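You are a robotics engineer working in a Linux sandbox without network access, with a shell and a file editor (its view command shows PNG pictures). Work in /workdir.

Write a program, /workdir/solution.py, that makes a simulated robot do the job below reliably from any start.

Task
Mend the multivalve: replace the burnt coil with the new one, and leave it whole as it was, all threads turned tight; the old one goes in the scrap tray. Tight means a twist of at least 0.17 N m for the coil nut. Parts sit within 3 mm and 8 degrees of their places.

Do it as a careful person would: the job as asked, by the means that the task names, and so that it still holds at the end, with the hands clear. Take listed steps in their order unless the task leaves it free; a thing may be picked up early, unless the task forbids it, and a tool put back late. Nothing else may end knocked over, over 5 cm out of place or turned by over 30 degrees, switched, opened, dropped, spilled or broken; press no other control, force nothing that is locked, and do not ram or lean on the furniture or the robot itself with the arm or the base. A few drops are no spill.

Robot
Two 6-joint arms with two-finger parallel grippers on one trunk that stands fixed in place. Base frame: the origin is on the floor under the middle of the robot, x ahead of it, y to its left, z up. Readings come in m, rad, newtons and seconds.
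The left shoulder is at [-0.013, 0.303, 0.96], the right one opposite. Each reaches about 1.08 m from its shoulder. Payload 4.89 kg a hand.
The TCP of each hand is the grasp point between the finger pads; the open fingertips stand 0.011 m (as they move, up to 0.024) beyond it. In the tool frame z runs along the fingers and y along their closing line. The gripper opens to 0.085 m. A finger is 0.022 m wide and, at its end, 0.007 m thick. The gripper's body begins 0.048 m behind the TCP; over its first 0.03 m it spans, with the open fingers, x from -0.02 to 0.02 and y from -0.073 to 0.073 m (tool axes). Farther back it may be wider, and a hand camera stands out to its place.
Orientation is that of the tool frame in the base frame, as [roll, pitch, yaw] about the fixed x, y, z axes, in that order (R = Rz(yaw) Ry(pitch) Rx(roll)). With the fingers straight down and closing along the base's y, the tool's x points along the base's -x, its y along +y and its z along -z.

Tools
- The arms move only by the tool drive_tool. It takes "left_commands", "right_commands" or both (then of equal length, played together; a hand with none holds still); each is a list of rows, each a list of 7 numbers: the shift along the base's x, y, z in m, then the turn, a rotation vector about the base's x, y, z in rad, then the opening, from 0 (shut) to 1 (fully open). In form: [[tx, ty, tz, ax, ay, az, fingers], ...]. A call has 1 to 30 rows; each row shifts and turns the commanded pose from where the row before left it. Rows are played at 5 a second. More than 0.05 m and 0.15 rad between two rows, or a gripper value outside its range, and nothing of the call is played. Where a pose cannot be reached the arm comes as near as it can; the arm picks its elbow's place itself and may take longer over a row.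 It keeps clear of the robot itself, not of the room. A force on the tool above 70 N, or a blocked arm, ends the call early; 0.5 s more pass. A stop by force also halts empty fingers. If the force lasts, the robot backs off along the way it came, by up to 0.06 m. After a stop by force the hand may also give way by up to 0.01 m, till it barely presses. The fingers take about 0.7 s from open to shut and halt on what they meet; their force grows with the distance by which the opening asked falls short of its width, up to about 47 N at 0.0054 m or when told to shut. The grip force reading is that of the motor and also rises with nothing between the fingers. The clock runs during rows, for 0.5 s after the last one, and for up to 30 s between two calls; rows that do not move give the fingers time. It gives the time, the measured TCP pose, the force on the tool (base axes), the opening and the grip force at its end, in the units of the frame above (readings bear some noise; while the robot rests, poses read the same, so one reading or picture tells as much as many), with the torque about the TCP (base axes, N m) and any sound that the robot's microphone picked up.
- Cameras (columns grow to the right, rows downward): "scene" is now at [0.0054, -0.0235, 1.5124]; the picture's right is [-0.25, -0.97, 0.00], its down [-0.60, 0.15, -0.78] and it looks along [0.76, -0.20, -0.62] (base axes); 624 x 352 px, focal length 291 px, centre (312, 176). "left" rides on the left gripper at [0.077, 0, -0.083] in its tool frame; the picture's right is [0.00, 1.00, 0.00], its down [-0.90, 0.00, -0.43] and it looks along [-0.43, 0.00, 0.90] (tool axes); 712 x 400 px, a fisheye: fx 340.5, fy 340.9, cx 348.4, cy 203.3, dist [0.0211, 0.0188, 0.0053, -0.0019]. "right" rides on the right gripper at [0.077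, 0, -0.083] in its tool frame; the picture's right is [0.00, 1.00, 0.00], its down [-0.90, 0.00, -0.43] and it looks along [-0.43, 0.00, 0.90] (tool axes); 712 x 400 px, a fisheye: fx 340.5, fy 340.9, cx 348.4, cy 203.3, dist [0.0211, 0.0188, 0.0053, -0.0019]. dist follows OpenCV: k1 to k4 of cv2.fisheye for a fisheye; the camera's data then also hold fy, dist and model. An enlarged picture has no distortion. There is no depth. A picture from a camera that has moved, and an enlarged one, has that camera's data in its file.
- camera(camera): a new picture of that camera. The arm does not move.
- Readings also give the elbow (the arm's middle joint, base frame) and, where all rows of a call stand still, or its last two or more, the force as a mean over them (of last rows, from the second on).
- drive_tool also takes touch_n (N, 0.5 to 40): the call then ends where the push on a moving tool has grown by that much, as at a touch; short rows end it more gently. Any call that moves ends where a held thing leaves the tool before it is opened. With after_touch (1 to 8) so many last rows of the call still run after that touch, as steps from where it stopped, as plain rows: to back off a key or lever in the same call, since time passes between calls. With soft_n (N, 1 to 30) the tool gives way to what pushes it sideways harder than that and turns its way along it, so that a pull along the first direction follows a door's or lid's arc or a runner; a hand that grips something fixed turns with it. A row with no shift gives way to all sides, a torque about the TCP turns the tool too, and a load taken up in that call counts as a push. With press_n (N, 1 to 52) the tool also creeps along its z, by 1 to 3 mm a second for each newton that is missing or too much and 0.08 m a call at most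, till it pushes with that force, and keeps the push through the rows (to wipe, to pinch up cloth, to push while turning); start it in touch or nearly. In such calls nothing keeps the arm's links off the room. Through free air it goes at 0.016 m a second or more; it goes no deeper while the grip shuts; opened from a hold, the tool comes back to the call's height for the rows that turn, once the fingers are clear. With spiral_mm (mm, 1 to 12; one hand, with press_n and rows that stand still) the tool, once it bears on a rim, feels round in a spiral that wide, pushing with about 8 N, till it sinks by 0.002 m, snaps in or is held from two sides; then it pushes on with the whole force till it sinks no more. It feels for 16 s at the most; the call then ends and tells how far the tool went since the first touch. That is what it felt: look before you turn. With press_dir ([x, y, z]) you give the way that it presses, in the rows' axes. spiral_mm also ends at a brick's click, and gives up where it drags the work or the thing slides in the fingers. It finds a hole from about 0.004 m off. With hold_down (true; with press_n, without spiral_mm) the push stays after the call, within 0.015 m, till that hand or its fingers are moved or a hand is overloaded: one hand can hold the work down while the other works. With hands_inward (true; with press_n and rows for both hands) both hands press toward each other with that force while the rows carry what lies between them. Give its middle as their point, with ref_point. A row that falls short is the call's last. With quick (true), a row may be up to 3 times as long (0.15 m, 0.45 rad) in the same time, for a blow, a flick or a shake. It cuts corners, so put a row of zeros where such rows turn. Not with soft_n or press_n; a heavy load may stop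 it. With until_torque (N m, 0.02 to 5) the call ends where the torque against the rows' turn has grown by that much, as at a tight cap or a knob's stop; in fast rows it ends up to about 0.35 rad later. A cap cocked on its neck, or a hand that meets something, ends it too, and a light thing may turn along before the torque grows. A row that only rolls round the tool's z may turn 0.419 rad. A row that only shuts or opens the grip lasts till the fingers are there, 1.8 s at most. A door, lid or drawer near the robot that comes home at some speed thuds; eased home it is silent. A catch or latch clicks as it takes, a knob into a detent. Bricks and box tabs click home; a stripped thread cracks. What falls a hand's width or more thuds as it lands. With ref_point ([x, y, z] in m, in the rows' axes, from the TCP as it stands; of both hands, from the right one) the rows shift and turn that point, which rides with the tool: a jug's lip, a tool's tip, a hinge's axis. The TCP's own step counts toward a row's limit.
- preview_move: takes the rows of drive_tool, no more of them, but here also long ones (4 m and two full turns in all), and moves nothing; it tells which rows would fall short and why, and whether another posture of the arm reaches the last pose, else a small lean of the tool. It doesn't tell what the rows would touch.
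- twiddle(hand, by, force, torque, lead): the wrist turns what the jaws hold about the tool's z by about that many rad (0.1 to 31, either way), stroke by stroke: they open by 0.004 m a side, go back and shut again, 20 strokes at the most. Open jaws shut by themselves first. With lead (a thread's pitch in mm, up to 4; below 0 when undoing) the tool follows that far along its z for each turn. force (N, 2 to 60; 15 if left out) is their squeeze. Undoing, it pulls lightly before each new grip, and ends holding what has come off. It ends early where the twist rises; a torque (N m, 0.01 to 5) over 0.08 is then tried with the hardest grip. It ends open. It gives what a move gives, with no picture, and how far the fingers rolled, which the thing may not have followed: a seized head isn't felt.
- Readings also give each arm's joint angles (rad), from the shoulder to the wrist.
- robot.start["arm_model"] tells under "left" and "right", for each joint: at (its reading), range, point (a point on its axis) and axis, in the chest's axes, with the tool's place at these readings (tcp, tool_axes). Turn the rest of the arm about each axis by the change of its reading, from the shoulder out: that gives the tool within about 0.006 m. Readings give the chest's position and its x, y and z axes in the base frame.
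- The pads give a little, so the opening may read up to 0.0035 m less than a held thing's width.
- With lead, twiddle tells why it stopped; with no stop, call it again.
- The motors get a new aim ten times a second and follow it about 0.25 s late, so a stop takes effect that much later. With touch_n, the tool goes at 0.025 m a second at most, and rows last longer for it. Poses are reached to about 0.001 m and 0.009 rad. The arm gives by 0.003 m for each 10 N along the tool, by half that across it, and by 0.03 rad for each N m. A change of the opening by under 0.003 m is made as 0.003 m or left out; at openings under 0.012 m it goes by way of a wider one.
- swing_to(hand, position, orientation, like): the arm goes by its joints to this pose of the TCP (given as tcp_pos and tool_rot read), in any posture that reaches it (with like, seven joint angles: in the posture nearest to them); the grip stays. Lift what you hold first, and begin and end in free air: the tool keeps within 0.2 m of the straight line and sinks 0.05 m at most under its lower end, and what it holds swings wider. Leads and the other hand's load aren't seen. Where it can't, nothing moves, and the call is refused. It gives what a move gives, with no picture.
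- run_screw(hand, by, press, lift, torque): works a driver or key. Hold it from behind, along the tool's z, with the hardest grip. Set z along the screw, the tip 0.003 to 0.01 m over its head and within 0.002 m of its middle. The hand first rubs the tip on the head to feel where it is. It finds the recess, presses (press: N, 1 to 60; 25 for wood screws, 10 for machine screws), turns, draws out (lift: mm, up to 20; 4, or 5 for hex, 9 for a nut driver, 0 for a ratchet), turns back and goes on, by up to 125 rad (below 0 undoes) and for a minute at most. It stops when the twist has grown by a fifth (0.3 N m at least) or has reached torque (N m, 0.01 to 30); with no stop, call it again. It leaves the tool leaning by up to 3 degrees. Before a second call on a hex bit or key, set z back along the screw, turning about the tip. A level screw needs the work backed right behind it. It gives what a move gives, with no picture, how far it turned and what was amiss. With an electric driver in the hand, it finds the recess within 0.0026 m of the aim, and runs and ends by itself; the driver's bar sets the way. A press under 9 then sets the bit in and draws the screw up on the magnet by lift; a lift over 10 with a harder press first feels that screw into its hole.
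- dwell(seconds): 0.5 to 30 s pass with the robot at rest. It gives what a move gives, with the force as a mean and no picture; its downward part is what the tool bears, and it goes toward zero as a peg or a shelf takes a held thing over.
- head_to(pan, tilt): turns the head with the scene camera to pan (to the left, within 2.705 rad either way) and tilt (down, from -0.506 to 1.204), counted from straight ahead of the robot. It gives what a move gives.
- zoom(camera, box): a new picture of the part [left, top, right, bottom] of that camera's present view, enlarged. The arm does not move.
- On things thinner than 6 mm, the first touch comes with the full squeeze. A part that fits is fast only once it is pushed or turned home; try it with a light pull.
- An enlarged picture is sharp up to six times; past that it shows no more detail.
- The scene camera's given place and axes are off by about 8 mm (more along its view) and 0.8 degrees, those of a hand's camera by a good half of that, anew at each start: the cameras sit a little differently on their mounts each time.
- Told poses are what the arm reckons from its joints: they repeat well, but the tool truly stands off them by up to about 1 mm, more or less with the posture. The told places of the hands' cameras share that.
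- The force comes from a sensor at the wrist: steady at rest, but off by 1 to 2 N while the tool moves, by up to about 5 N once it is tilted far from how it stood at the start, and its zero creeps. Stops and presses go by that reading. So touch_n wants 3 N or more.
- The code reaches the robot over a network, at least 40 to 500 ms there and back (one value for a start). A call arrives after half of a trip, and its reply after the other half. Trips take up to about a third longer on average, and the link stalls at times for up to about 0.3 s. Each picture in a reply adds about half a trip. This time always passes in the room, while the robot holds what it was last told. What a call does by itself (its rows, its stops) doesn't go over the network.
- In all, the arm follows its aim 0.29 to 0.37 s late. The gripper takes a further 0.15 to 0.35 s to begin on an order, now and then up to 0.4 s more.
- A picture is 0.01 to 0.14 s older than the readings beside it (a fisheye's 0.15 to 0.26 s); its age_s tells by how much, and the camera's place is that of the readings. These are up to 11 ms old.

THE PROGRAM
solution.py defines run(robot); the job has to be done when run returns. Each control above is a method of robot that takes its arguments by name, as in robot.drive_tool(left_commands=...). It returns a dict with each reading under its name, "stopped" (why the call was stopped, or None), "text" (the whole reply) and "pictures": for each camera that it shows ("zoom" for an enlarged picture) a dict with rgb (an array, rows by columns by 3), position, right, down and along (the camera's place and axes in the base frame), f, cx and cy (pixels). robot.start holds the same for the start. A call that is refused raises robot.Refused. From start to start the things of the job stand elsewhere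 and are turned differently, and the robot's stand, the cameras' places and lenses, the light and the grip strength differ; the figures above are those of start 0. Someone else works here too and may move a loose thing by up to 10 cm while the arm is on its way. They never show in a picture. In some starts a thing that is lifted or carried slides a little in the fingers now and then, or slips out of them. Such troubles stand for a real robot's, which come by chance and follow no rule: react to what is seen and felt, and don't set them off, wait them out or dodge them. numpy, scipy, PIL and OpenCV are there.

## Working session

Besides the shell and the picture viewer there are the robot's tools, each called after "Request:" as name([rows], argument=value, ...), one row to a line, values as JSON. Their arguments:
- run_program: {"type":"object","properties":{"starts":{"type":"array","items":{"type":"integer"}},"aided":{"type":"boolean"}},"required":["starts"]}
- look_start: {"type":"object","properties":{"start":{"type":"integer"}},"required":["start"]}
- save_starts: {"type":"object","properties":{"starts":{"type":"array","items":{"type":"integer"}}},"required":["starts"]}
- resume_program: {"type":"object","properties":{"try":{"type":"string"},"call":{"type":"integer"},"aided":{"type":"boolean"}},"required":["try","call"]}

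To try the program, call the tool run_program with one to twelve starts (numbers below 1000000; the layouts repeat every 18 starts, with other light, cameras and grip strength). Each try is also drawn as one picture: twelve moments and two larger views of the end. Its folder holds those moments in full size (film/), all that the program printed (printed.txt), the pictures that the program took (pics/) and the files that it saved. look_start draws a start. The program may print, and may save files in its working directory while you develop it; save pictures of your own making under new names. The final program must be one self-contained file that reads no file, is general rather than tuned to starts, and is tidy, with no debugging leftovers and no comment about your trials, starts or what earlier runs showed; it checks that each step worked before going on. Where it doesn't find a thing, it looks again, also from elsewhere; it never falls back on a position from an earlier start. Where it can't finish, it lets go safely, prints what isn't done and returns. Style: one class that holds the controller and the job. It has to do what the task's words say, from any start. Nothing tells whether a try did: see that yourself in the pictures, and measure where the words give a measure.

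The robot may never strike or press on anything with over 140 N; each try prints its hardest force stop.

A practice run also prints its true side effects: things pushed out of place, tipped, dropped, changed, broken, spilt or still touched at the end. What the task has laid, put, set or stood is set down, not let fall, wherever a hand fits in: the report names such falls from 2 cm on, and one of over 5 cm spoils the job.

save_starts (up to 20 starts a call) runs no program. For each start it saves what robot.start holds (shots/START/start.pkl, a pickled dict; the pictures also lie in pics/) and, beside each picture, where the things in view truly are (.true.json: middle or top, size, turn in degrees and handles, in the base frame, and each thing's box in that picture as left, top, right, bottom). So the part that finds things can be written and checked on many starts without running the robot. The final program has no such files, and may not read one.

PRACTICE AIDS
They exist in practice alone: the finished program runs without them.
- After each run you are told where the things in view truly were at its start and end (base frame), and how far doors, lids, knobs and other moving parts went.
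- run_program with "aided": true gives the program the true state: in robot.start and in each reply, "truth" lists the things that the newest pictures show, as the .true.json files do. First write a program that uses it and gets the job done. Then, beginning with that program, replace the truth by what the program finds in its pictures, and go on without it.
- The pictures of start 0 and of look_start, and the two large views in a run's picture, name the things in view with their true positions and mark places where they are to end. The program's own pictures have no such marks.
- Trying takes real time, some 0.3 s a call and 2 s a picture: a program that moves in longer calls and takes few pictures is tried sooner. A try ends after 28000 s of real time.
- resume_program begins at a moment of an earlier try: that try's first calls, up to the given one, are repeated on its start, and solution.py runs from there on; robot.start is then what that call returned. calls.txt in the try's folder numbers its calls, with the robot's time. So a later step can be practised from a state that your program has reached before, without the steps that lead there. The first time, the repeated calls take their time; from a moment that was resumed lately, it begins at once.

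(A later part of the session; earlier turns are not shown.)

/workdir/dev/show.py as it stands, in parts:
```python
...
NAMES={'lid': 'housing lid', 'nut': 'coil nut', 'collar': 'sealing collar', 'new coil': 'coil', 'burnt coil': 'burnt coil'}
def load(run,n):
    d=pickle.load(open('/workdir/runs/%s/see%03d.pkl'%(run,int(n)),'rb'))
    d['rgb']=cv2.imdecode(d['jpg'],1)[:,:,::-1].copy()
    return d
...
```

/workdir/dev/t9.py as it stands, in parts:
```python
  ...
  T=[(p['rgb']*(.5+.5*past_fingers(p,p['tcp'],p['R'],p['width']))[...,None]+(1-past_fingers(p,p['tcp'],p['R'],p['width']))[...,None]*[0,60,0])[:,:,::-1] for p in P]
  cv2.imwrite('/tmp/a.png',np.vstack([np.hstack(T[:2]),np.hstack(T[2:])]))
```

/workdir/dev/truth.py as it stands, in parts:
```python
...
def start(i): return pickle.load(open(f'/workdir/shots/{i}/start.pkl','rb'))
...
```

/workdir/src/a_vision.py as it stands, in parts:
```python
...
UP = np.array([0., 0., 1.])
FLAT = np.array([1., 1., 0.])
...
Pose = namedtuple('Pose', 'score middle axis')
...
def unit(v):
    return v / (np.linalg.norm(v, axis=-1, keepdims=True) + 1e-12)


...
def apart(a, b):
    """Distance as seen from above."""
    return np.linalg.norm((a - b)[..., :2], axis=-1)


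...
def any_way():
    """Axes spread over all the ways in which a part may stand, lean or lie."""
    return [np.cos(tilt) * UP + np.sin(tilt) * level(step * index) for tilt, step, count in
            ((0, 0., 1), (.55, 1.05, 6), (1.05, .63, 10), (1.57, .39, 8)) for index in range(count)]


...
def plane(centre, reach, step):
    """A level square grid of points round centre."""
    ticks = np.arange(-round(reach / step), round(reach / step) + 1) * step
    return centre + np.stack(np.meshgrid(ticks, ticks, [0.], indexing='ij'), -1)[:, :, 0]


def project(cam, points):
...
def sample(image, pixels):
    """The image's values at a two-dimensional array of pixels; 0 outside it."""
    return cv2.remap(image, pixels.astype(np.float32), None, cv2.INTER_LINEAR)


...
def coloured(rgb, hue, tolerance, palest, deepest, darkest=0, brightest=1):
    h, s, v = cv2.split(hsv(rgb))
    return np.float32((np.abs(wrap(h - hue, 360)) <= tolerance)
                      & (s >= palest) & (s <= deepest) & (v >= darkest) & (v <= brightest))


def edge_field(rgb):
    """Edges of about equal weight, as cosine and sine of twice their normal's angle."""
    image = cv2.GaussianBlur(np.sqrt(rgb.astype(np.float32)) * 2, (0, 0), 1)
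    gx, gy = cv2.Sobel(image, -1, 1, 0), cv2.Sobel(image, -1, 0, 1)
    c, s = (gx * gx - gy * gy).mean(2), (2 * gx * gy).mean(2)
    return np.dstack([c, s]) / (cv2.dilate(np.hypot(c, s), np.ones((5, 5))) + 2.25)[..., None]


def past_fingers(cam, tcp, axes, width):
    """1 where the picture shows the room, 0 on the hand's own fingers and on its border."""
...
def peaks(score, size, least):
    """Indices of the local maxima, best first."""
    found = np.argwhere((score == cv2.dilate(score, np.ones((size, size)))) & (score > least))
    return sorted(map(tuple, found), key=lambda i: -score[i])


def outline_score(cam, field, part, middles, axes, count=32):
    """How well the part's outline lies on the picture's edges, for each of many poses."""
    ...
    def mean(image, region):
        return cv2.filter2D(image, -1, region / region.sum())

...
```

```bash
cd /workdir && cat > dev/t14.py <<'E'
"""collect candidates in wide views, with features, for ranking experiments"""
import sys,glob,os; sys.path.insert(0,'dev')
from show import *
from multiprocessing import Pool
cv2.setNumThreads(1)
def cases():
    out=[]
    for run in sorted(os.listdir('runs')):
        if run[:3]<'016' or not os.path.exists('runs/%s/map.pkl'%run) or not os.path.exists('runs/%s/log.txt'%run): continue
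        M=pickle.load(open('runs/%s/map.pkl'%run,'rb'))
        ns=[int(l.split('#')[1]) for l in open('runs/%s/log.txt'%run) if l.startswith('    wide#')]
        for n in ns[6:]:
            d=pickle.load(open('runs/%s/see%03d.pkl'%(run,n),'rb'))
            for name in ('nut','collar','burnt coil','new coil'):
                t=d['truth'].get(NAMES[name])
                if not t: continue
                c=np.array(t['centre']); p=project(d,c)
                if not (15<p[0]<697 and 15<p[1]<385) or apart(c,d['tcp'])>.36 or np.linalg.norm(c-d['tcp'])<.05: continue
                if c[2]>M['valve'][2]+.06 and t['tilt']<3: continue
                out.append((run,n,name,t['tilt']))
    return out
def corrected(cam,mount):
    turn = cam['tool'] @ Rotation.from_rotvec(mount[3:]).as_matrix() @ cam['tool'].T
    return dict(cam, position=cam['position'] + cam['tool'] @ mount[:3],**{key: turn @ cam[key] for key in ('right', 'down', 'along')})
def view(run,n):
    M=pickle.load(open('runs/%s/map.pkl'%run,'rb')); d=corrected(load(run,n),M['mount'])
    d['clear']=past_fingers(d,d['tcp'],d['tool'],d['width']); return M,d
if __name__=='__main__':
    C=cases(); keep=[]
    for c in C:
        M,d=view(*c[:2]); t=d['truth'][NAMES[c[2]]]; p=project(d,np.array(t['centre'])).astype(int)
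        if d['clear'][p[1]-6:p[1]+7,p[0]-6:p[0]+7].mean()>.95: keep.append(c)
    import collections
    print(collections.Counter((c[2],'up' if c[3]<10 else 'down' if c[3]>170 else 'side') for c in keep))
    pickle.dump(keep,open('/tmp/cases.pkl','wb'))
E
time python3 dev/t14.py
```

```text
Counter({('nut', 'up'): 115, ('burnt coil', 'up'): 103, ('collar', 'up'): 86, ('new coil', 'up'): 79, ('nut', 'side'): 14, ('burnt coil', 'side'): 12, ('new coil', 'side'): 9, ('nut', 'down'): 4, ('collar', 'down'): 4})
real	0m4.663s
user	0m3.539s
sys	0m0.296s
```

```bash
cd /workdir && cat > dev/t15.py <<'E'
import sys; sys.path.insert(0,'dev')
from t14 import *
C=pickle.load(open('/tmp/cases.pkl','rb'))
R=[]
for c in C:
    M,d=view(*c[:2]); part=PARTS[c[2]]; t=np.array(d['truth'][NAMES[c[2]]]['centre'])
    grid=plane(d['tcp']*FLAT+(M['valve'][2]+part.hang)*UP,.4,.002)
    pixel = np.linalg.norm(grid.mean((0, 1)) - d['position']) / d['f']
    field = edge_field(d['rgb']) * np.atleast_3d(d['clear'])
    field = cv2.GaussianBlur(field.astype(np.float32), (0, 0), .002 / pixel / 2)
    maps = np.dstack([coloured(d['rgb'], *part.colour), np.linalg.norm(field, axis=2),field])
    B=cv2.GaussianBlur(maps, (0, 0), part.radius / pixel *float(sys.argv[1]))
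    s=sample(B,project(d,t[None,None]))[0,0]; S=sample(B,project(d,grid)); iso=S[...,1]-np.linalg.norm(S[...,2:],axis=-1)
    R.append((c,s[0],s[1],s[1]-np.hypot(*s[2:]),((S[...,0]>.2)&(S[...,1]>.07)).sum(),*[((S[...,0]>.2)&(iso>x)).sum() for x in (.04,.06,.08)]))
for name in ('nut','collar','burnt coil','new coil'):
    for k,f in (('up',lambda t:t<10),('other',lambda t:t>=10)):
        v=np.array([r[1:] for r in R if r[0][2]==name and f(r[0][3])])
        print(name,k,len(v),'colour',np.percentile(v[:,0],[2,10,50]).round(2),'edge',np.percentile(v[:,1],[2,10,50]).round(3),'iso',np.percentile(v[:,2],[2,10,50]).round(3),'cells',v[:,3:].mean(0).round())
E
python3 dev/t15.py .5; python3 dev/t15.py .75
```

```text
nut up 115 colour [0.53 0.64 0.9 ] edge [0.219 0.234 0.258] iso [0.119 0.15  0.187] cells [33402. 24116. 18365. 13646.]
nut other 18 colour [0.28 0.69 1.  ] edge [0.236 0.24  0.3  ] iso [0.14  0.182 0.236] cells [48054. 36919. 28673. 21826.]
collar up 86 colour [0.45 0.51 0.62] edge [0.268 0.28  0.314] iso [0.165 0.175 0.221] cells [25248. 17833. 13556. 10086.]
collar other 4 colour [0.63 0.63 0.65] edge [0.276 0.276 0.278] iso [0.222 0.224 0.236] cells [31175. 22571. 16476. 12406.]
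burnt coil up 103 colour [0.74 0.81 0.91] edge [0.226 0.231 0.255] iso [0.155 0.177 0.206] cells [43851. 32538. 25008. 18617.]
burnt coil other 12 colour [0.81 0.9  0.95] edge [0.213 0.224 0.257] iso [0.119 0.129 0.212] cells [44552. 32880. 24703. 18238.]
new coil up 79 colour [0.27 0.58 0.71] edge [0.263 0.274 0.299] iso [0.154 0.189 0.233] cells [2026. 1914. 1789. 1565.]
new coil other 9 colour [0.65 0.65 0.85] edge [0.237 0.254 0.305] iso [0.128 0.178 0.221] cells [845. 826. 797. 745.]
nut up 115 colour [0.29 0.4  0.88] edge [0.213 0.229 0.254] iso [0.124 0.164 0.204] cells [35685. 29326. 23728. 18841.]
nut other 18 colour [0.26 0.57 1.  ] edge [0.235 0.253 0.281] iso [0.15  0.195 0.241] cells [51118. 43848. 35715. 28414.]
collar up 86 colour [0.27 0.31 0.43] edge [0.245 0.256 0.281] iso [0.143 0.171 0.228] cells [27814. 23023. 18696. 14679.]
collar other 4 colour [0.47 0.47 0.52] edge [0.261 0.262 0.268] iso [0.226 0.227 0.227] cells [34869. 29364. 22886. 17516.]
burnt coil up 103 colour [0.59 0.66 0.81] edge [0.215 0.225 0.246] iso [0.158 0.192 0.218] cells [48963. 41621. 34491. 27476.]
burnt coil other 12 colour [0.6  0.7  0.94] edge [0.225 0.239 0.252] iso [0.159 0.172 0.224] cells [49757. 42565. 34269. 27100.]
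new coil up 79 colour [0.17 0.36 0.48] edge [0.244 0.262 0.284] iso [0.162 0.213 0.253] cells [2188. 2133. 2068. 1973.]
new coil other 9 colour [0.44 0.52 0.65] edge [0.243 0.261 0.301] iso [0.22  0.222 0.257] cells [929. 921. 907. 889.]
```

```bash
cd /workdir && cat > dev/t16.py <<'E'
import sys,time; sys.path.insert(0,'dev')
from t14 import *
def outline2(cam, field, part, middles, axes, count=32):
    view = cam['position'] - middles
    along = np.sum(view * axes, -1, keepdims=True)
    side = view - along * axes
    aside = np.linalg.norm(side, axis=1, keepdims=True) + 1e-9
    slant, limb = np.arctan2(aside, np.abs(along)), np.arccos(np.minimum(part.radius / aside, 1))
    axes = np.where(along < 0, -axes, axes)
    frame = np.stack([unit(side), np.cross(axes, unit(side)), axes], 1)
    half = count // 2
    edges = np.where(along[..., None] < 0, part.underside, part.top).transpose(1, 2, 0)[..., None]
    lines = [(r, d, np.arange(count) * 2 * np.pi / count, .15 + .85 * np.cos(slant)) if d.max() < .003
             else (r, d, limb * np.linspace(-.9, .9, half), .7 * limb) for r, d in edges]
    lines.append((part.radius, np.linspace(.15, .9, half) * part.height, limb * np.resize([-1, 1], half),
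                  np.sin(slant) * part.height / part.radius))
    radius, depth, angle, weight = np.concatenate([np.broadcast_arrays(*line) for line in lines], 2)
    c, s = np.cos(angle), np.sin(angle)
    points = np.stack([radius * c, radius * s, part.height / 2 - depth], -1) @ frame + middles[:, None]
    tangents = np.stack([-s, c, 0 * c], -1)
    tangents[:, -half:] = UP
    pixels = project(cam, points)
    tx, ty = np.moveaxis(unit(project(cam, points + 1e-4 * tangents @ frame) - pixels), -1, 0)
    seen = sample(field, pixels)
    m=seen[..., 0] * (ty * ty - tx * tx) - seen[..., 1] * 2 * tx * ty
    u=radius*s; v=radius*c*np.cos(slant)-(part.height/2-depth)*np.sin(slant)
    u=u/np.abs(u).max(1,keepdims=True); v=v/np.abs(v).max(1,keepdims=True)
    sect=[np.average(m,1,weight*np.maximum(x,0)**2+1e-9) for x in (u,-u,v,-v)]
    tu=tangents[...,1]; tv=tangents[...,0]*np.cos(slant)-tangents[...,2]*np.sin(slant); w=tu**2/(tu**2+tv**2+1e-9)
    ori=[np.average(m,1,weight*x*(y>0)+1e-9) for x,y in ((1-w,u),(1-w,-u),(w,v),(w,-v))]
    return np.c_[np.average(m,1,weight),np.array(sect).T,np.array(ori).T]
def job(c):
    M,d=view(*c[:2]); part=PARTS[c[2]]; t=np.array(d['truth'][NAMES[c[2]]]['centre']); cam=d
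    grid=plane(d['tcp']*FLAT+(M['valve'][2]+part.hang)*UP,.4,.002)
    pixel = np.linalg.norm(grid.mean((0, 1)) - d['position']) / d['f']
    field = edge_field(d['rgb']) * np.atleast_3d(d['clear'])
    field = cv2.GaussianBlur(field.astype(np.float32), (0, 0), .002 / pixel / 2)
    maps = np.dstack([coloured(d['rgb'], *part.colour), np.linalg.norm(field, axis=2),field])
    S=sample(cv2.GaussianBlur(maps, (0, 0), part.radius / pixel /2),project(d,grid)); iso=S[...,1]-np.linalg.norm(S[...,2:],axis=-1)
    tried=(S[...,0]>.2)&(S[...,1]>.07); F=[[],[]]
    for depth in (0,-.03,-.06,-.09):
        middles = grid + depth * unit(grid - cam['position'])
        batches = np.array_split(middles[tried], tried.sum() // 2000 + 1)
        for axis in any_way()[::2]:
            score = np.zeros(tried.shape, np.float32)
            score[tried] = np.hstack([outline_score(cam, field, part, b, axis, 20) for b in batches])
            for k,sc in enumerate((score,score*(iso>.1))):
                F[k] += [(sc[i], *middles[i], *axis,j,depth) for j,i in enumerate(peaks(sc, 5, 0)[:20])]
    out=[]
    for f in F:
        f=np.array(f); out.append(np.c_[f,outline2(cam,field,part,f[:,1:4],f[:,4:7],32)])
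    return c,t,d['position'],M['valve'],out
if __name__=='__main__':
    C=pickle.load(open('/tmp/cases.pkl','rb')); up=[c for c in C if c[3]<10 and c[2]!='new coil']
    C=[c for c in C if c[3]>=10]+up[::7]
    with Pool(2) as p: R=p.map(job,C,1)
    pickle.dump(R,open('/tmp/t16.pkl','wb'))
E
export OMP_NUM_THREADS=1 OPENBLAS_NUM_THREADS=1; time python3 dev/t16.py
```

```text
Still running in the background as job /tmp/bash_jobs.1000/6c29d3372d52 (pid 4721).
```

```bash
cd /workdir && grep -n -B2 -A2 ' 364\.' runs/021_start0/calls.txt | cut -c1-250; python3 - <<'E'
import pickle,numpy as np
s=pickle.load(open('/workdir/shots/0/start.pkl','rb'))
for k,v in s['arm_model']['right'].items(): print(k,np.round(v,3).tolist())
E
ls runs/021_start0/pics | head -80 | tr '\n' ' '
```

```text
183-183 361.6 s drive_tool
184-184 363.2 s drive_tool
185:185 364.1 s drive_tool
186-186 365.4 s drive_tool
187-187 366.5 s drive_tool
at [-0.496, -0.079, 0.0, 1.626, 1.55, 1.57, -0.493]
range [[-2.967, 2.967], [-1.658, 1.955], [0.0, 0.0], [0.035, 2.862], [-1.152, 4.765], [-2.967, 2.967], [-3.054, 3.054]]
point [[0.06, -0.42, 0.0], [0.126, -0.299, 0.0], [0.126, -0.299, 0.0], [0.034, -0.398, 0.424], [0.378, -0.584, 0.433], [0.439, -0.473, 0.433], [0.527, -0.52, 0.333]]
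axis [[0.0, 0.0, 1.0], [0.476, 0.879, 0.0], [0.0, 0.0, 0.0], [0.476, 0.879, 0.0], [-0.476, -0.879, 0.0], [-0.879, 0.476, -0.003], [0.003, -0.001, -1.0]]
000_left.json 000_left.png 000_right.json 000_right.png 000_scene.json 000_scene.png 005_right.json 005_right.png 006_zoom.json 006_zoom.png 008_zoom.json 008_zoom.png 009_right.json 009_right.png 012_zoom.json 012_zoom.png 013_right.json 013_right.png 017_zoom.json 017_zoom.png 018_right.json 018_right.png 022_zoom.json 022_zoom.png 023_right.json 023_right.png 026_zoom.json 026_zoom.png 027_right.json 027_right.png 037_zoom.json 037_zoom.png 049_zoom.json 049_zoom.png 057_zoom.json 057_zoom.png 061_zoom.json 061_zoom.png 064_zoom.json 064_zoom.png 066_zoom.json 066_zoom.png 068_zoom.json 068_zoom.png 083_zoom.json 083_zoom.png 095_zoom.json 095_zoom.png 108_zoom.json 108_zoom.png 119_zoom.json 119_zoom.png 130_zoom.json 130_zoom.png 142_zoom.json 142_zoom.png 154_zoom.json 154_zoom.png 161_zoom.json 161_zoom.png 166_zoom.json 166_zoom.png 184_right.json 184_right.png 185_zoom.json 185_zoom.png 188_right.json 188_right.png 189_zoom.json 189_zoom.png 196_zoom.json 196_zoom.png 206_zoom.json 206_zoom.png 215_zoom.json 215_zoom.png 225_zoom.json 225_zoom.png 240_zoom.json 240_zoom.png Traceback (most recent call last):
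  File "<stdin>", line 3, in <module>
    return _wrapfunc(a, 'round', decimals=decimals, out=out)
    return _wrapit(obj, method, *args, **kwds)
    result = getattr(arr, method)(*args, **kwds)
numpy._core._exceptions._UFuncOutputCastingError: Cannot cast ufunc 'multiply' output from dtype('float64') to dtype('bool') with casting rule 'same_kind'
```

View /workdir/runs/021_start0/film/05_353s.png

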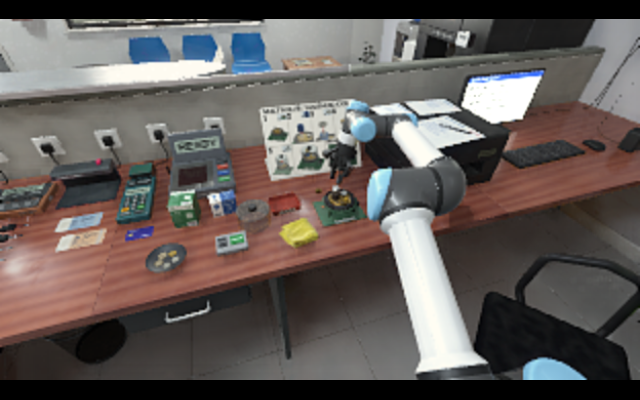

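```bash
cd /workdir && awk '/t=6[4-9][0-9]/{f=1} /t=99[0-9]/{f=0} f' runs/021_start16/log.txt | grep -v '^      [0-9]' | cut -c1-170; echo; awk '/t=36[0-9]/{f=1} /t=69[0-9]/{f=0} f' runs/021_start15/log.txt | grep -v '^      [0-9]' | cut -c1-170
```

```text
SEARCH nut t=648
    wide#63
    see#64 nut 0.25 [753.6 442.5 842.9] d [-0.3 -28.8 28.3] ax [-0.070 0.435 -0.898] ERR [34.6 196.5 63.9] tilt 90 yaw -40.0 0.6s
    see#65 nut 0.27 [942.4 490.5 799.3] d [-7.5 -4.8 8.6] ax [0.208 0.278 0.938] ERR [223.4 244.5 20.3] tilt 90 yaw -40.0 0.6s
    see#66 nut 0.21 [931.1 360.0 755.5] d [12.3 12.2 -16.9] ax [-0.626 -0.519 -0.582] ERR [212.1 114.0 -23.5] tilt 90 yaw -40.0 0.6s
    see#67 nut 0.26 [881.0 256.6 785.0] d [4.6 -0.5 -13.6] ax [-0.267 0.963 -0.022] ERR [162.0 10.6 6.0] tilt 90 yaw -40.0 0.6s
    see#68 nut 0.29 [1109.7 568.6 810.7] d [5.0 5.1 -0.9] ax [0.183 0.181 0.966] ERR [390.7 322.6 31.7] tilt 90 yaw -40.0 0.5s
    see#69 nut 0.14 [852.6 268.8 824.2] d [5.8 1.5 -1.6] ax [-0.819 -0.277 0.502] ERR [133.6 22.8 45.2] tilt 90 yaw -40.0 0.6s
    wide#70
    see#71 nut 0.22 [1044.9 381.2 795.2] d [-5.9 -4.7 22.8] ax [-0.448 -0.423 -0.788] ERR [325.9 135.2 16.2] tilt 90 yaw -40.0 0.6s
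    see#72 nut 0.00 [1104.8 423.8 772.4] d [0.0 0.0 0.0] ax [0.000 0.000 1.000] ERR [385.8 177.8 -6.6] tilt 90 yaw -40.0 0.6s
    see#73 nut 0.44 [1188.2 379.6 748.7] d [19.4 15.7 -23.7] ax [0.389 0.419 0.820] ERR [469.2 133.6 -30.3] tilt 90 yaw -40.0 0.6s
    see#74 nut 0.29 [1166.1 466.6 776.7] d [13.0 9.8 -10.7] ax [0.663 -0.517 0.541] ERR [447.1 220.6 -2.3] tilt 90 yaw -40.0 0.7s
    see#75 nut 0.00 [1126.8 401.8 772.4] d [0.0 0.0 0.0] ax [0.000 0.000 1.000] ERR [407.8 155.8 -6.6] tilt 90 yaw -40.0 0.6s
    see#76 nut 0.23 [1022.0 393.3 809.6] d [-7.0 -7.1 18.7] ax [-0.407 -0.444 -0.798] ERR [303.0 147.3 30.6] tilt 90 yaw -40.0 0.6s
    wide#77
    see#78 nut 0.11 [1020.7 59.8 759.6] d [7.9 -6.1 -12.8] ax [-0.098 0.149 0.984] ERR [301.7 -186.2 -19.4] tilt 90 yaw -40.0 0.6s
    see#79 nut 0.13 [792.3 270.8 787.5] d [-7.8 -6.8 -14.8] ax [-0.935 -0.352 0.042] ERR [73.3 24.8 8.5] tilt 90 yaw -40.0 0.7s
    see#80 nut 0.27 [808.9 302.4 797.8] d [8.8 -10.3 -4.5] ax [1.000 -0.029 -0.010] ERR [89.9 56.4 18.8] tilt 90 yaw -40.0 0.7s
    see#81 nut 0.23 [859.9 297.4 747.8] d [3.1 1.6 -24.6] ax [-0.925 0.361 -0.116] ERR [140.9 51.4 -31.2] tilt 90 yaw -40.0 0.7s
    see#82 nut 0.17 [833.7 242.4 766.1] d [6.0 -7.6 -36.0] ax [-0.265 -0.964 0.028] ERR [114.7 -3.6 -12.9] tilt 90 yaw -40.0 0.7s
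    see#83 nut 0.16 [585.6 303.4 759.9] d [-13.2 5.6 -12.5] ax [-0.249 0.514 0.821] ERR [-133.4 57.4 -19.1] tilt 90 yaw -40.0 0.6s
    wide#84
    see#85 nut 0.37 [761.3 452.8 853.3] d [2.4 -21.9 28.6] ax [-0.043 0.265 0.963] ERR [42.3 206.8 74.3] tilt 90 yaw -40.0 0.5s
    see#86 nut 0.20 [845.0 248.3 803.3] d [10.2 0.5 30.9] ax [0.091 0.996 -0.006] ERR [126.0 2.3 24.3] tilt 90 yaw -40.0 0.5s
    see#87 nut 0.00 [840.8 333.8 772.4] d [0.0 0.0 0.0] ax [0.000 0.000 1.000] ERR [121.8 87.8 -6.6] tilt 90 yaw -40.0 0.5s
    see#88 nut 0.21 [819.7 326.9 826.5] d [-13.9 -14.8 24.8] ax [-0.709 0.705 -0.010] ERR [100.7 80.9 47.5] tilt 90 yaw -40.0 0.6s
    see#89 nut 0.21 [855.7 260.9 764.6] d [2.9 -0.9 -7.8] ax [0.412 0.121 0.903] ERR [136.7 14.9 -14.4] tilt 90 yaw -40.0 0.6s
    see#90 nut 0.27 [850.0 209.9 805.3] d [-9.7 1.3 4.6] ax [0.637 0.770 -0.041] ERR [131.0 -36.1 26.3] tilt 90 yaw -40.0 0.7s
    wide#91
    see#92 nut 0.48 [718.4 243.0 774.5] d [-6.4 -6.8 2.1] ax [0.641 0.767 0.006] ERR [-0.6 -3.0 -4.5] tilt 90 yaw -40.0 0.5s
    wide#93
    see#94 nut 0.51 [716.5 244.5 771.3] d [-2.0 1.4 -3.3] ax [0.637 0.771 0.017] ERR [-2.5 -1.5 -7.7] tilt 90 yaw -40.0 0.3s
  !! park Retry('the nut slipped out of the fingers')
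  !! fit Retry('the nut slipped out of the fingers')
FIT nut t=847
PLAN_GRASP nut t=847
  yaw-heading -0.63 lean -0.10
    see#95 nut 0.46 [718.9 244.5 776.7] d [2.5 0.1 5.4] ax [-0.645 -0.764 0.018] ERR [-0.1 -1.5 -2.3] tilt 90 yaw -40.0 0.4s
PLAN_GRASP nut t=872
  yaw-heading 0.93 lean 0.59
    see#96 nut 0.37 [718.8 246.0 777.7] d [-0.2 1.5 1.0] ax [0.652 0.759 0.009] ERR [-0.2 0.0 -1.3] tilt 90 yaw -40.0 0.4s
PLAN_GRASP nut t=885
  yaw-heading -0.65 lean -0.10
    see#97 nut 0.51 [717.8 245.9 778.6] d [-0.9 -0.1 0.9] ax [0.628 0.778 0.029] ERR [-1.2 -0.1 -0.4] tilt 90 yaw -40.0 0.4s
GRASP nut t=898
PARK nut t=908
    see#98 nut 0.47 [719.0 244.4 799.9] d [1.2 -1.8 -3.4] ax [0.649 0.760 0.011] ERR [1.0 -1.6 -4.1] tilt 90 yaw -42.0 0.4s
    see#99 nut 0.47 [918.4 159.0 823.9] d [0.1 -1.5 2.2] ax [-0.767 -0.641 0.012] ERR [-0.6 1.0 -2.1] tilt 90 yaw 129.0 0.4s
LOWER  t=924
      STOP stopped in row 8 (left hand): the force on the too 
  short -0.8
RELEASE  t=929
    see#100 nut 0.53 [918.3 159.4 778.7] d [-0.1 0.1 0.8] ax [-0.762 -0.646 0.044] ERR [-0.7 -0.6 -0.3] tilt 90 yaw 129.0 0.4s
PLAN_GRASP nut t=933
  yaw-heading 0.85 lean 0.49
    see#101 nut 0.51 [919.1 160.6 777.5] d [0.7 1.2 -1.2] ax [-0.772 -0.636 -0.003] ERR [0.1 0.6 -1.5] tilt 90 yaw 129.0 0.4s
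GRASP nut t=942
    see#102 nut 0.47 [918.3 160.3 822.3] d [0.4 0.2 0.1] ax [-0.512 -0.859 0.005] ERR [0.3 1.3 -1.7] tilt 90 yaw 150.0 0.5s
LOWER  t=959
      STOP stopped in row 9 (left hand): the force on the too 
  short -1.5
RELEASE  t=964
    see#103 nut 0.53 [917.0 159.2 777.3] d [-0.8 -0.2 0.2] ax [-0.506 -0.863 -0.002] ERR [-0.0 1.2 -1.7] tilt 90 yaw 150.0 0.4s
PLAN_GRASP nut t=968
  yaw-heading 1.19 lean 0.59
    see#104 nut 0.51 [917.2 159.4 777.5] d [0.2 0.2 0.2] ax [-0.507 -0.862 -0.002] ERR [0.2 1.4 -1.5] tilt 90 yaw 150.0 0.5s
GRASP nut t=973
  DROP nut at [66.8 -148.3 63.9] []

SEARCH nut t=361
    wide#42
    see#43 nut 0.25 [1003.0 338.9 764.6] d [3.9 13.4 -4.2] ax [0.686 -0.727 -0.003] ERR [155.0 289.9 -11.4] tilt 90 yaw -180.0 0.8s
    see#44 nut 0.16 [1043.7 285.2 763.6] d [14.6 9.7 -5.2] ax [0.379 0.309 0.873] ERR [195.7 236.2 -12.4] tilt 90 yaw -180.0 0.9s
    see#45 nut 0.11 [1122.6 233.7 752.6] d [25.4 10.2 -16.2] ax [-0.830 -0.276 0.484] ERR [274.6 184.7 -23.4] tilt 90 yaw -180.0 0.8s
    see#46 nut 0.15 [848.0 182.4 819.2] d [-7.2 -16.1 27.2] ax [-0.528 0.813 0.247] ERR [0.0 133.4 43.2] tilt 90 yaw -180.0 0.8s
    see#47 nut 0.00 [951.1 207.5 768.8] d [0.0 0.0 0.0] ax [0.000 0.000 1.000] ERR [103.1 158.5 -7.2] tilt 90 yaw -180.0 0.7s
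    see#48 nut 0.26 [1176.6 257.4 750.2] d [17.5 13.9 -18.6] ax [-0.401 -0.341 -0.850] ERR [328.6 208.4 -25.8] tilt 90 yaw -180.0 0.6s
    wide#49
    see#50 nut 0.16 [1027.5 158.2 742.5] d [24.3 20.6 -26.3] ax [0.768 0.443 -0.462] ERR [179.5 109.2 -33.5] tilt 90 yaw -180.0 0.7s
    see#51 nut 0.18 [859.5 241.1 812.4] d [5.0 11.5 -11.5] ax [0.071 -0.149 0.986] ERR [11.5 192.1 36.4] tilt 90 yaw -180.0 0.8s
    see#52 nut 0.16 [842.7 361.8 770.0] d [1.5 -1.7 1.2] ax [0.227 0.370 0.901] ERR [-5.3 312.8 -6.0] tilt 90 yaw -180.0 0.6s
    see#53 nut 0.26 [779.1 127.8 825.7] d [-9.9 -20.1 33.0] ax [0.656 0.538 0.530] ERR [-68.9 78.8 49.7] tilt 90 yaw -180.0 0.6s
    see#54 nut 0.15 [1102.9 124.3 799.0] d [-9.6 -14.2 13.9] ax [0.259 0.581 0.772] ERR [254.9 75.3 23.0] tilt 90 yaw -180.0 0.6s
    see#55 nut 0.22 [863.0 61.5 734.9] d [11.9 22.0 -33.9] ax [0.933 -0.055 0.355] ERR [15.0 12.5 -41.1] tilt 90 yaw -180.0 0.7s
    wide#56
    see#57 nut 0.10 [922.3 -109.5 821.3] d [-15.1 19.8 28.4] ax [-0.474 0.405 0.781] ERR [74.3 -158.5 45.3] tilt 90 yaw -180.0 0.6s
    see#58 nut 0.12 [634.6 173.1 804.0] d [7.5 -16.5 35.2] ax [0.438 0.899 0.006] ERR [-213.4 124.1 28.0] tilt 90 yaw -180.0 0.6s
    see#59 nut 0.35 [846.6 49.0 764.4] d [1.4 -0.5 -4.4] ax [0.003 1.000 -0.025] ERR [-1.4 0.0 -11.6] tilt 90 yaw -180.0 0.6s
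    see#60 nut 0.00 [979.1 71.5 768.8] d [0.0 0.0 0.0] ax [0.000 0.000 1.000] ERR [131.1 22.5 -7.2] tilt 90 yaw -180.0 0.7s
    see#61 nut 0.33 [1066.1 -81.5 769.3] d [21.0 3.6 -22.2] ax [0.734 0.632 0.249] ERR [218.1 -130.5 -6.7] tilt 90 yaw -180.0 0.6s
    see#62 nut 0.23 [1167.9 -201.1 761.7] d [42.4 -19.4 -26.4] ax [0.738 0.629 0.244] ERR [319.9 -250.1 -14.3] tilt 90 yaw -180.0 0.5s
    wide#63
    see#64 nut 0.30 [1057.7 -87.3 772.3] d [-8.5 -5.8 3.0] ax [0.776 0.625 0.086] ERR [209.7 -136.3 -3.7] tilt 90 yaw -180.0 0.5s
    see#65 nut 0.18 [813.1 177.2 793.5] d [2.6 -0.6 -4.6] ax [0.419 0.907 0.053] ERR [-34.9 128.2 17.5] tilt 90 yaw -180.0 0.6s
    see#66 nut 0.18 [805.2 267.8 836.0] d [-3.9 4.5 8.4] ax [-0.353 0.934 -0.062] ERR [-42.8 218.8 60.0] tilt 90 yaw -180.0 0.6s
    see#67 nut 0.35 [847.9 48.4 775.4] d [-1.2 -5.1 6.6] ax [0.003 -1.000 0.006] ERR [-0.1 -0.6 -0.6] tilt 90 yaw -180.0 0.6s
    see#68 nut 0.25 [869.5 382.4 827.5] d [-1.1 -13.0 32.7] ax [-0.786 0.618 0.014] ERR [21.5 333.4 51.5] tilt 90 yaw -180.0 0.7s
    see#69 nut 0.21 [806.2 254.1 805.9] d [-14.9 -3.5 37.1] ax [0.630 -0.774 0.060] ERR [-41.8 205.1 29.9] tilt 90 yaw -180.0 0.7s
    see#70 nut 0.19 [836.6 184.3 745.7] d [3.4 -1.3 -23.1] ax [0.344 0.198 0.918] ERR [-11.4 135.3 -30.3] tilt 90 yaw -180.0 0.6s
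    wide#71
    see#72 nut 0.39 [847.9 48.3 776.5] d [0.0 -0.1 1.1] ax [0.020 -0.999 0.028] ERR [-0.1 -0.7 0.5] tilt 90 yaw -180.0 0.4s
  !! park Retry('the nut slipped out of the fingers')
PARK nut t=515
PLAN_GRASP nut t=515
  yaw-heading 0.31 lean 0.00
    see#73 nut 0.53 [846.4 48.8 775.6] d [-1.6 0.5 -0.8] ax [-0.001 -1.000 0.022] ERR [-1.6 -0.2 -0.4] tilt 90 yaw -180.0 0.4s
GRASP nut t=535
    see#74 nut 0.43 [828.0 57.1 815.1] d [1.7 -0.7 -3.1] ax [-0.276 -0.961 0.015] ERR [0.0 0.1 -3.9] tilt 90 yaw 164.0 0.4s
LOWER  t=552
      STOP stopped in row 9 (left hand): the force on the too 
  short -2.6
RELEASE  t=558
    see#75 nut 0.45 [824.8 58.9 775.7] d [-2.0 0.6 3.1] ax [-0.282 -0.959 0.032] ERR [-1.2 -0.1 -0.3] tilt 90 yaw 164.0 0.4s
PLAN_GRASP nut t=561
  yaw-heading 1.57 lean 0.49
    see#76 nut 0.51 [825.9 59.1 774.7] d [1.2 0.2 -1.0] ax [-0.265 -0.964 -0.005] ERR [-0.1 0.1 -1.3] tilt 90 yaw 164.0 0.5s
GRASP nut t=569
    see#77 nut 0.43 [811.2 58.4 818.3] d [-0.1 0.2 -0.3] ax [-0.869 -0.496 0.001] ERR [0.2 0.4 -1.7] tilt 90 yaw 119.0 0.4s
LOWER  t=585
      STOP stopped in row 8 (left hand): the force on the too 
  short -0.5
RELEASE  t=590
    see#78 nut 0.49 [811.5 57.8 774.5] d [0.0 -0.1 0.1] ax [-0.866 -0.500 -0.001] ERR [-0.5 0.8 -1.5] tilt 90 yaw 120.0 0.4s
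PLAN_GRASP nut t=594
  yaw-heading 0.81 lean 0.59
    see#79 nut 0.49 [811.5 57.8 774.8] d [-0.0 -0.0 0.3] ax [-0.864 -0.503 -0.001] ERR [-0.5 0.8 -1.2] tilt 90 yaw 120.0 0.5s
GRASP nut t=599
    see#80 nut 0.50 [811.4 57.9 812.0] d [0.0 0.4 -0.0] ax [-0.005 0.004 1.000] ERR [-0.6 0.9 -1.0] tilt 0 yaw -86.0 0.6s
LOWER  t=619
      STOP stopped in row 6 (left hand): the force on the too 
  short 2.3
RELEASE  t=624
    see#81 nut 0.56 [811.0 57.9 769.3] d [-0.4 0.2 -1.6] ax [0.016 0.002 1.000] ERR [0.0 0.9 -0.7] tilt 0 yaw -86.0 0.4s
PARK collar t=627
PLAN_GRASP collar t=627
  yaw-heading 0.00 lean 0.00
    see#82 collar 0.51 [815.3 235.8 865.6] d [-0.4 0.3 0.3] ax [0.002 0.004 1.000] ERR [-0.7 -0.2 -1.4] tilt 0 yaw -50.0 0.7s
GRASP collar t=640
    see#83 collar 0.48 [691.4 178.7 809.7] d [0.2 0.4 -0.3] ax [-0.001 -0.003 1.000] ERR [-0.6 0.7 -1.3] tilt 0 yaw -50.0 0.5s
LOWER  t=662
      STOP stopped in row 6 (left hand): the force on the too 
  short -0.1
RELEASE  t=667
    see#84 collar 0.61 [691.5 177.4 767.6] d [-0.1 -0.3 0.2] ax [-0.001 0.005 1.000] ERR [-0.5 0.4 -1.4] tilt 0 yaw -50.0 0.6s
SCRAP  t=671
PLAN_GRASP burnt coil t=671
  yaw-heading 0.00 lean 0.00
    see#85 burnt coil 0.40 [815.5 236.0 846.2] d [-0.2 0.4 0.4] ax [0.002 0.002 1.000] ERR [-0.5 -0.0 -0.8] tilt 0 yaw -50.0 0.7s
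GRASP burnt coil t=678
  DROP burnt coil at [-10.4 12.8 165.2] []
```

```bash
ps aux | grep t16 | head; free -m; cat /tmp/bash_jobs.1000/6c29d3372d52/stderr
```

```text
agent     4928  0.0  0.0   4320  2660 ?        S    10:42   0:00 grep t16
               total        used        free      shared  buff/cache   available
Mem:            3984         548        3166          13         511        3436
Swap:              0           0           0
```

```bash
cd /workdir && cat > dev/t17.py <<'E'
import pickle,numpy as np
R=pickle.load(open('/tmp/t16.pkl','rb'))
unit=lambda v:v/np.linalg.norm(v,axis=-1,keepdims=True)
def rank(r,k,top,f):
    c,t,eye,valve,out=r; F=out[k]; F=F[F[:,7]<top]
    F=F[(F[:,8]>-.04)|(np.linalg.norm(F[:,1:3]-valve[:2],axis=1)<.08)|True]
    s=f(F); rays=[]
    for i in np.argsort(-s):
        ray=unit(F[i,1:4]-eye)
        if any(np.linalg.norm(ray-o)<.03 for o in rays): continue
        rays.append(ray)
        if np.linalg.norm(ray-unit(t-eye))*np.linalg.norm(t-eye)<.009: return len(rays)
        if len(rays)>40: break
    return 99
V={'cur':(0,6,lambda F:F[:,0]),'iso':(1,6,lambda F:F[:,0]),
 'sect':(0,20,lambda F:F[:,9]+F[:,10:14].min(1)),'ori':(0,20,lambda F:F[:,9]+F[:,14:18].min(1)),
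 'iso+sect':(1,20,lambda F:F[:,9]+F[:,10:14].min(1)),'iso+ori':(1,20,lambda F:F[:,9]+F[:,14:18].min(1)),'iso6+ori':(1,6,lambda F:F[:,9]+F[:,14:18].min(1)),
 'iso+minori':(1,20,lambda F:F[:,14:18].min(1)),'iso+minsect':(1,20,lambda F:F[:,10:14].min(1)),'iso+meanori':(1,20,lambda F:F[:,14:18].mean(1)),
 'iso+ori2':(1,20,lambda F:F[:,14:18].mean(1)+F[:,14:18].min(1)),'ori2':(0,20,lambda F:F[:,14:18].mean(1)+F[:,14:18].min(1))}
for name,v in V.items():
    k=np.array([rank(r,*v) for r in R])
    print('%-12s'%name,'top1',(k==1).sum(),'top3',(k<=3).sum(),'top6',(k<=6).sum(),'of',len(k),' nut side:',[int(x) for x,r in zip(k,R) if r[0][2]=='nut' and 10<r[0][3]<170])
k=[rank(r,*V['iso+ori']) for r in R]
print([(r[0],x) for r,x in zip(R,k) if x>3])
E
python3 dev/t17.py
```

```text
cur          top1 53 top3 66 top6 75 of 87  nut side: [99, 99, 16, 35, 26, 1, 29, 2, 7, 6, 99, 12, 99, 2]
iso          top1 54 top3 70 top6 77 of 87  nut side: [99, 99, 6, 21, 15, 1, 22, 2, 3, 4, 99, 7, 99, 2]
sect         top1 57 top3 72 top6 73 of 87  nut side: [99, 99, 23, 23, 7, 1, 32, 1, 21, 4, 99, 7, 99, 2]
ori          top1 58 top3 74 top6 77 of 87  nut side: [99, 34, 8, 9, 6, 1, 12, 1, 5, 3, 32, 3, 24, 2]
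iso+sect     top1 57 top3 72 top6 75 of 87  nut side: [99, 99, 9, 17, 7, 1, 26, 1, 11, 4, 99, 6, 99, 2]
iso+ori      top1 58 top3 73 top6 78 of 87  nut side: [99, 29, 6, 9, 6, 1, 12, 1, 5, 4, 31, 3, 20, 2]
iso6+ori     top1 58 top3 73 top6 78 of 87  nut side: [99, 99, 5, 9, 6, 1, 11, 1, 5, 4, 99, 3, 99, 2]
iso+minori   top1 58 top3 73 top6 77 of 87  nut side: [99, 17, 17, 8, 1, 2, 11, 2, 5, 3, 26, 3, 19, 2]
iso+minsect  top1 56 top3 73 top6 76 of 87  nut side: [99, 39, 10, 7, 3, 1, 18, 1, 4, 3, 99, 4, 99, 1]
iso+meanori  top1 54 top3 73 top6 76 of 87  nut side: [99, 99, 6, 20, 18, 1, 27, 2, 10, 5, 99, 8, 99, 2]
iso+ori2     top1 57 top3 75 top6 76 of 87  nut side: [99, 25, 7, 8, 6, 1, 14, 1, 7, 3, 29, 3, 20, 2]
ori2         top1 57 top3 75 top6 76 of 87  nut side: [99, 27, 8, 8, 6, 1, 14, 1, 7, 3, 30, 3, 25, 2]
[(('017_start5', 68, 'nut', 90), 99), (('021_start11', 47, 'burnt coil', 90), 13), (('021_start11', 89, 'burnt coil', 90), 7), (('021_start13', 24, 'nut', 90), 29), (('021_start13', 38, 'nut', 90), 6), (('021_start13', 45, 'nut', 90), 9), (('021_start13', 68, 'nut', 90), 6), (('021_start15', 49, 'nut', 90), 12), (('021_start15', 63, 'nut', 90), 5), (('021_start16', 63, 'nut', 90), 4), (('021_start16', 70, 'nut', 90), 31), (('021_start16', 91, 'nut', 90), 20), (('021_start8', 37, 'burnt coil', 90), 4), (('019_start31', 38, 'burnt coil', 0), 9)]
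```

```bash
cd /workdir && cat > dev/t18.py <<'E'
import sys; sys.path.insert(0,'dev')
from t14 import *
C=[c for c in pickle.load(open('/tmp/cases.pkl','rb')) if 10<c[3]<170 and c[2] in('nut','burnt coil')]
T=[]
for c in C:
    M,d=view(*c[:2]); t=np.array(d['truth'][NAMES[c[2]]]['centre']); u,v=project(d,t).astype(int)
    im=np.pad(d['rgb'][:,:,::-1],((50,50),(50,50),(0,0)))[v:v+100,u:u+100]; im=cv2.resize(im,(250,250),interpolation=cv2.INTER_CUBIC)
    cv2.putText(im,'%s#%d'%c[:2],(3,14),0,.5,(0,255,255),1); T.append(im)
while len(T)%7: T.append(T[0]*0)
cv2.imwrite('/tmp/a.png',np.vstack([np.hstack(T[i:i+7]) for i in range(0,len(T),7)]))
E
python3 dev/t18.py
```

```text
(no output)
```

View /tmp/a.png

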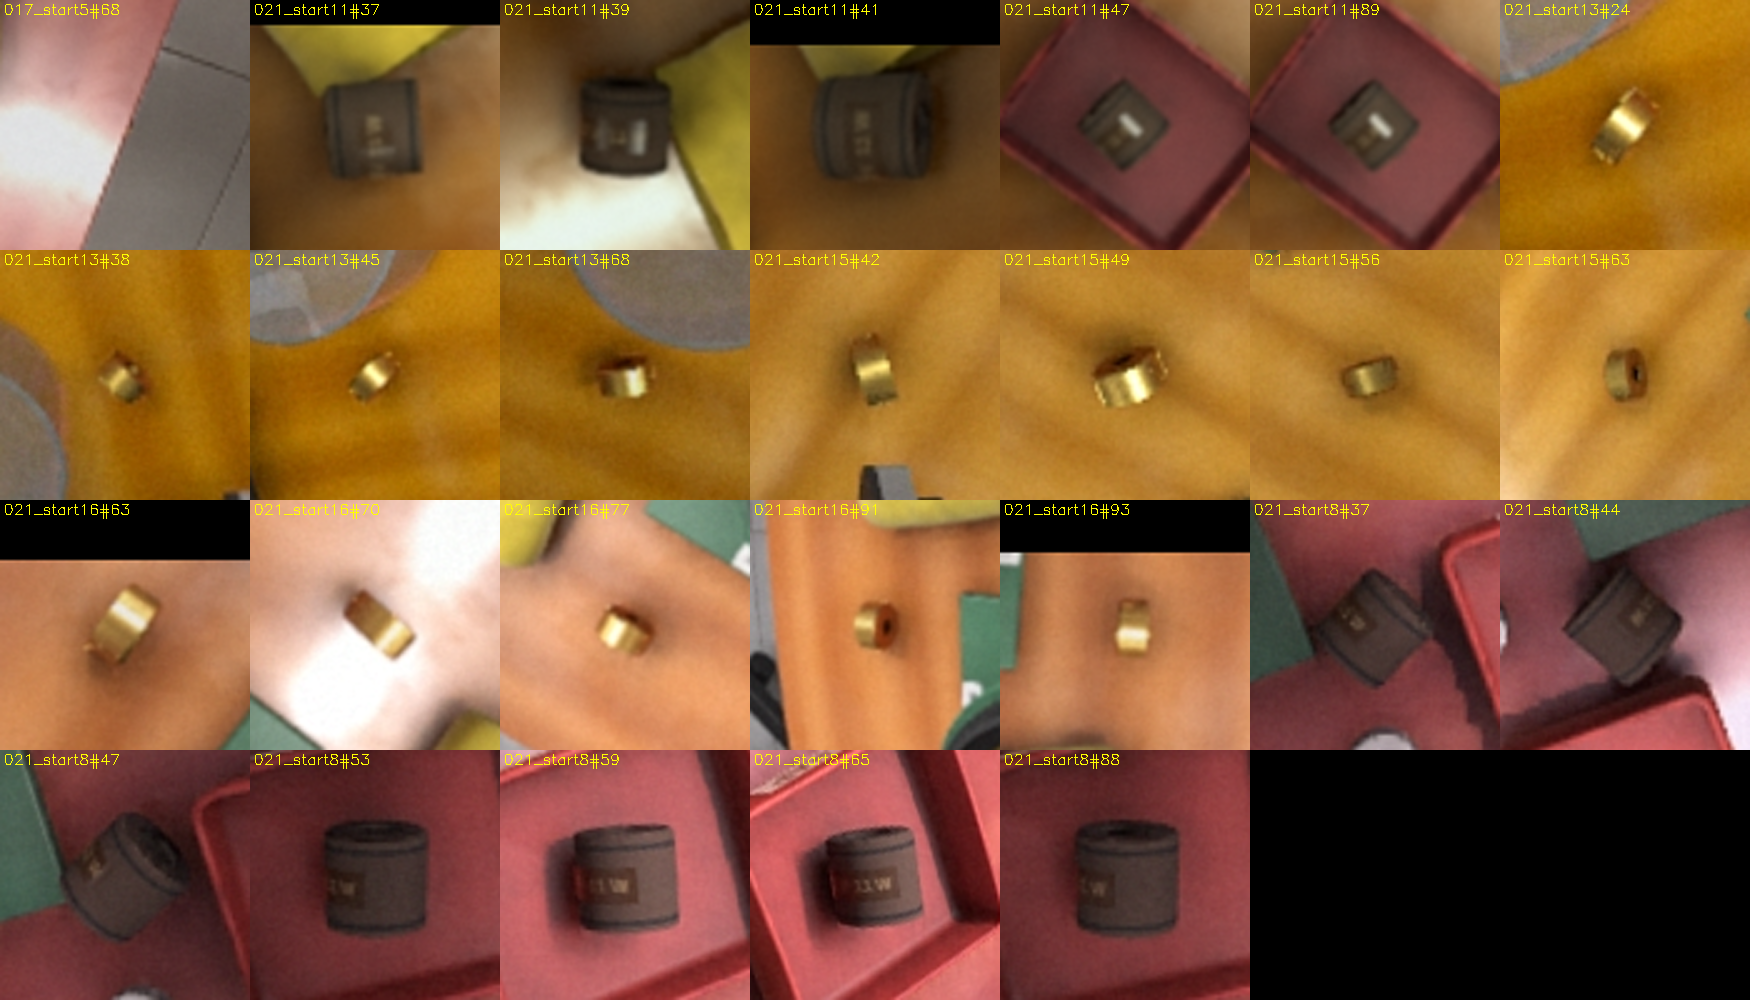

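```bash
cd /workdir && cat > dev/t19.py <<'E'
import sys; sys.path.insert(0,'dev')
from t14 import *
def specks(cam,part,grid,mode,a,b,eps):
    if mode==0: e=np.linalg.norm(edge_field(cam['rgb']),axis=2)
    else:
        im=cv2.GaussianBlur(np.sqrt(cam['rgb'].astype(np.float32)),(0,0),1)
        e=np.linalg.norm(cv2.morphologyEx(im,cv2.MORPH_GRADIENT,np.ones((3,3))),axis=2) if mode==1 else np.linalg.norm(cv2.Laplacian(im,-1,ksize=3),axis=2)
    px=project(cam,grid); clear=sample(cam['clear'],px); e=sample(e,px)*clear
    r=apart(plane(0*UP,3*part.radius,.002),0)/part.radius
    f=lambda m:cv2.filter2D(e,-1,m/m.sum())
    ring=(r>a)&(r<b)
    s=f(r<1)/(f(ring)/(cv2.filter2D(clear,-1,ring/ring.sum())**3+.01)+eps)
    s=s*(cv2.filter2D(clear,-1,(r<1.2)/(r<1.2).sum())>.9)
    return [Pose(s[i],grid[i],UP) for i in peaks(s,15,1)[:12]]
C=pickle.load(open('/tmp/cases.pkl','rb')); up=[c for c in C if c[3]<10 and c[2] in('nut','collar')]
C=[c for c in C if c[3]>=10 and c[2]!='burnt coil']+up[::5]
V=[view(*c[:2]) for c in C]
for par in ((0,1.6,2.4,.05),(1,1.6,2.4,.3),(1,1.6,2.4,.1),(2,1.6,2.4,.1),(2,1.6,2.4,.3),(2,1.5,2,.2),(2,1.5,2,.05),(2,1.7,3,.2)):
    K=[];S=[];F=[]
    for c,(M,d) in zip(C,V):
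        part=PARTS[c[2]]; t=np.array(d['truth'][NAMES[c[2]]]['centre']); eye=d['position']
        grid=plane(d['tcp']*FLAT+(M['valve'][2]+part.hang)*UP,.4,.002)
        others=[np.array(d['truth'][n]['centre']) for k,n in NAMES.items() if k!=c[2] and n in d['truth']]
        near=lambda p,t:np.linalg.norm(unit(p.middle-eye)-unit(t-eye))*np.linalg.norm(t-eye)<.011
        P=[p for p in specks(d,part,grid,*par) if not any(near(p,o) for o in others)]
        k=next((i for i,p in enumerate(P) if near(p,t)),98); K.append(k+1); S.append(P[k].score if k<98 else 0); F.append(max([p.score for p in P if not near(p,t)]+[0]))
    k=np.array(K); side=[i for i,c in enumerate(C) if c[2]=='nut' and 10<c[3]<170]
    print(par,'top1',(k==1).sum(),'top3',(k<=3).sum(),'of',len(k),k[side],'true',np.percentile(np.array(S)[side],[10,50]).round(1),'false',np.percentile(F,[50,90]).round(1))
E
python3 dev/t19.py
```

```text
(0, 1.6, 2.4, 0.05) top1 0 top3 1 of 72 [99 99 10 99 99 99 99 99 99 99 99 99 99 99] true [0. 0.] false [2.1 3.4]
(1, 1.6, 2.4, 0.3) top1 47 top3 62 of 72 [99  2  1  1  2  4  1  1  3 11  1  1  3  1] true [2.3 3. ] false [3.  5.6]
(1, 1.6, 2.4, 0.1) top1 50 top3 63 of 72 [99  2  1  1  1  2  1  1  2  7  1  1  2  1] true [3.1 3.9] false [3.6 9.1]
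(2, 1.6, 2.4, 0.1) top1 49 top3 60 of 72 [99  6  6  4  1  2  1  1  1  6  1  1  2  1] true [2.6 4.9] false [3.8 7.6]
(2, 1.6, 2.4, 0.3) top1 50 top3 60 of 72 [99  7  7  4  1  3  1  1  1 11  1  1  2  1] true [2.1 3.5] false [3.1 5. ]
(2, 1.5, 2, 0.2) top1 49 top3 60 of 72 [99  8  8  4  1  2  1  1  2  6  1  1  2  1] true [2.2 3.8] false [3.2 5.2]
(2, 1.5, 2, 0.05) top1 51 top3 61 of 72 [99  8  6  5  1  2  1  1  1  3  1  1  1  1] true [2.6 5.2] false [3.9 7.3]
(2, 1.7, 3, 0.2) top1 54 top3 59 of 72 [99  6 10  4  1  3  1  1  1 11  1  1  2  1] true [2.3 4.1] false [3.5 5.6]
```

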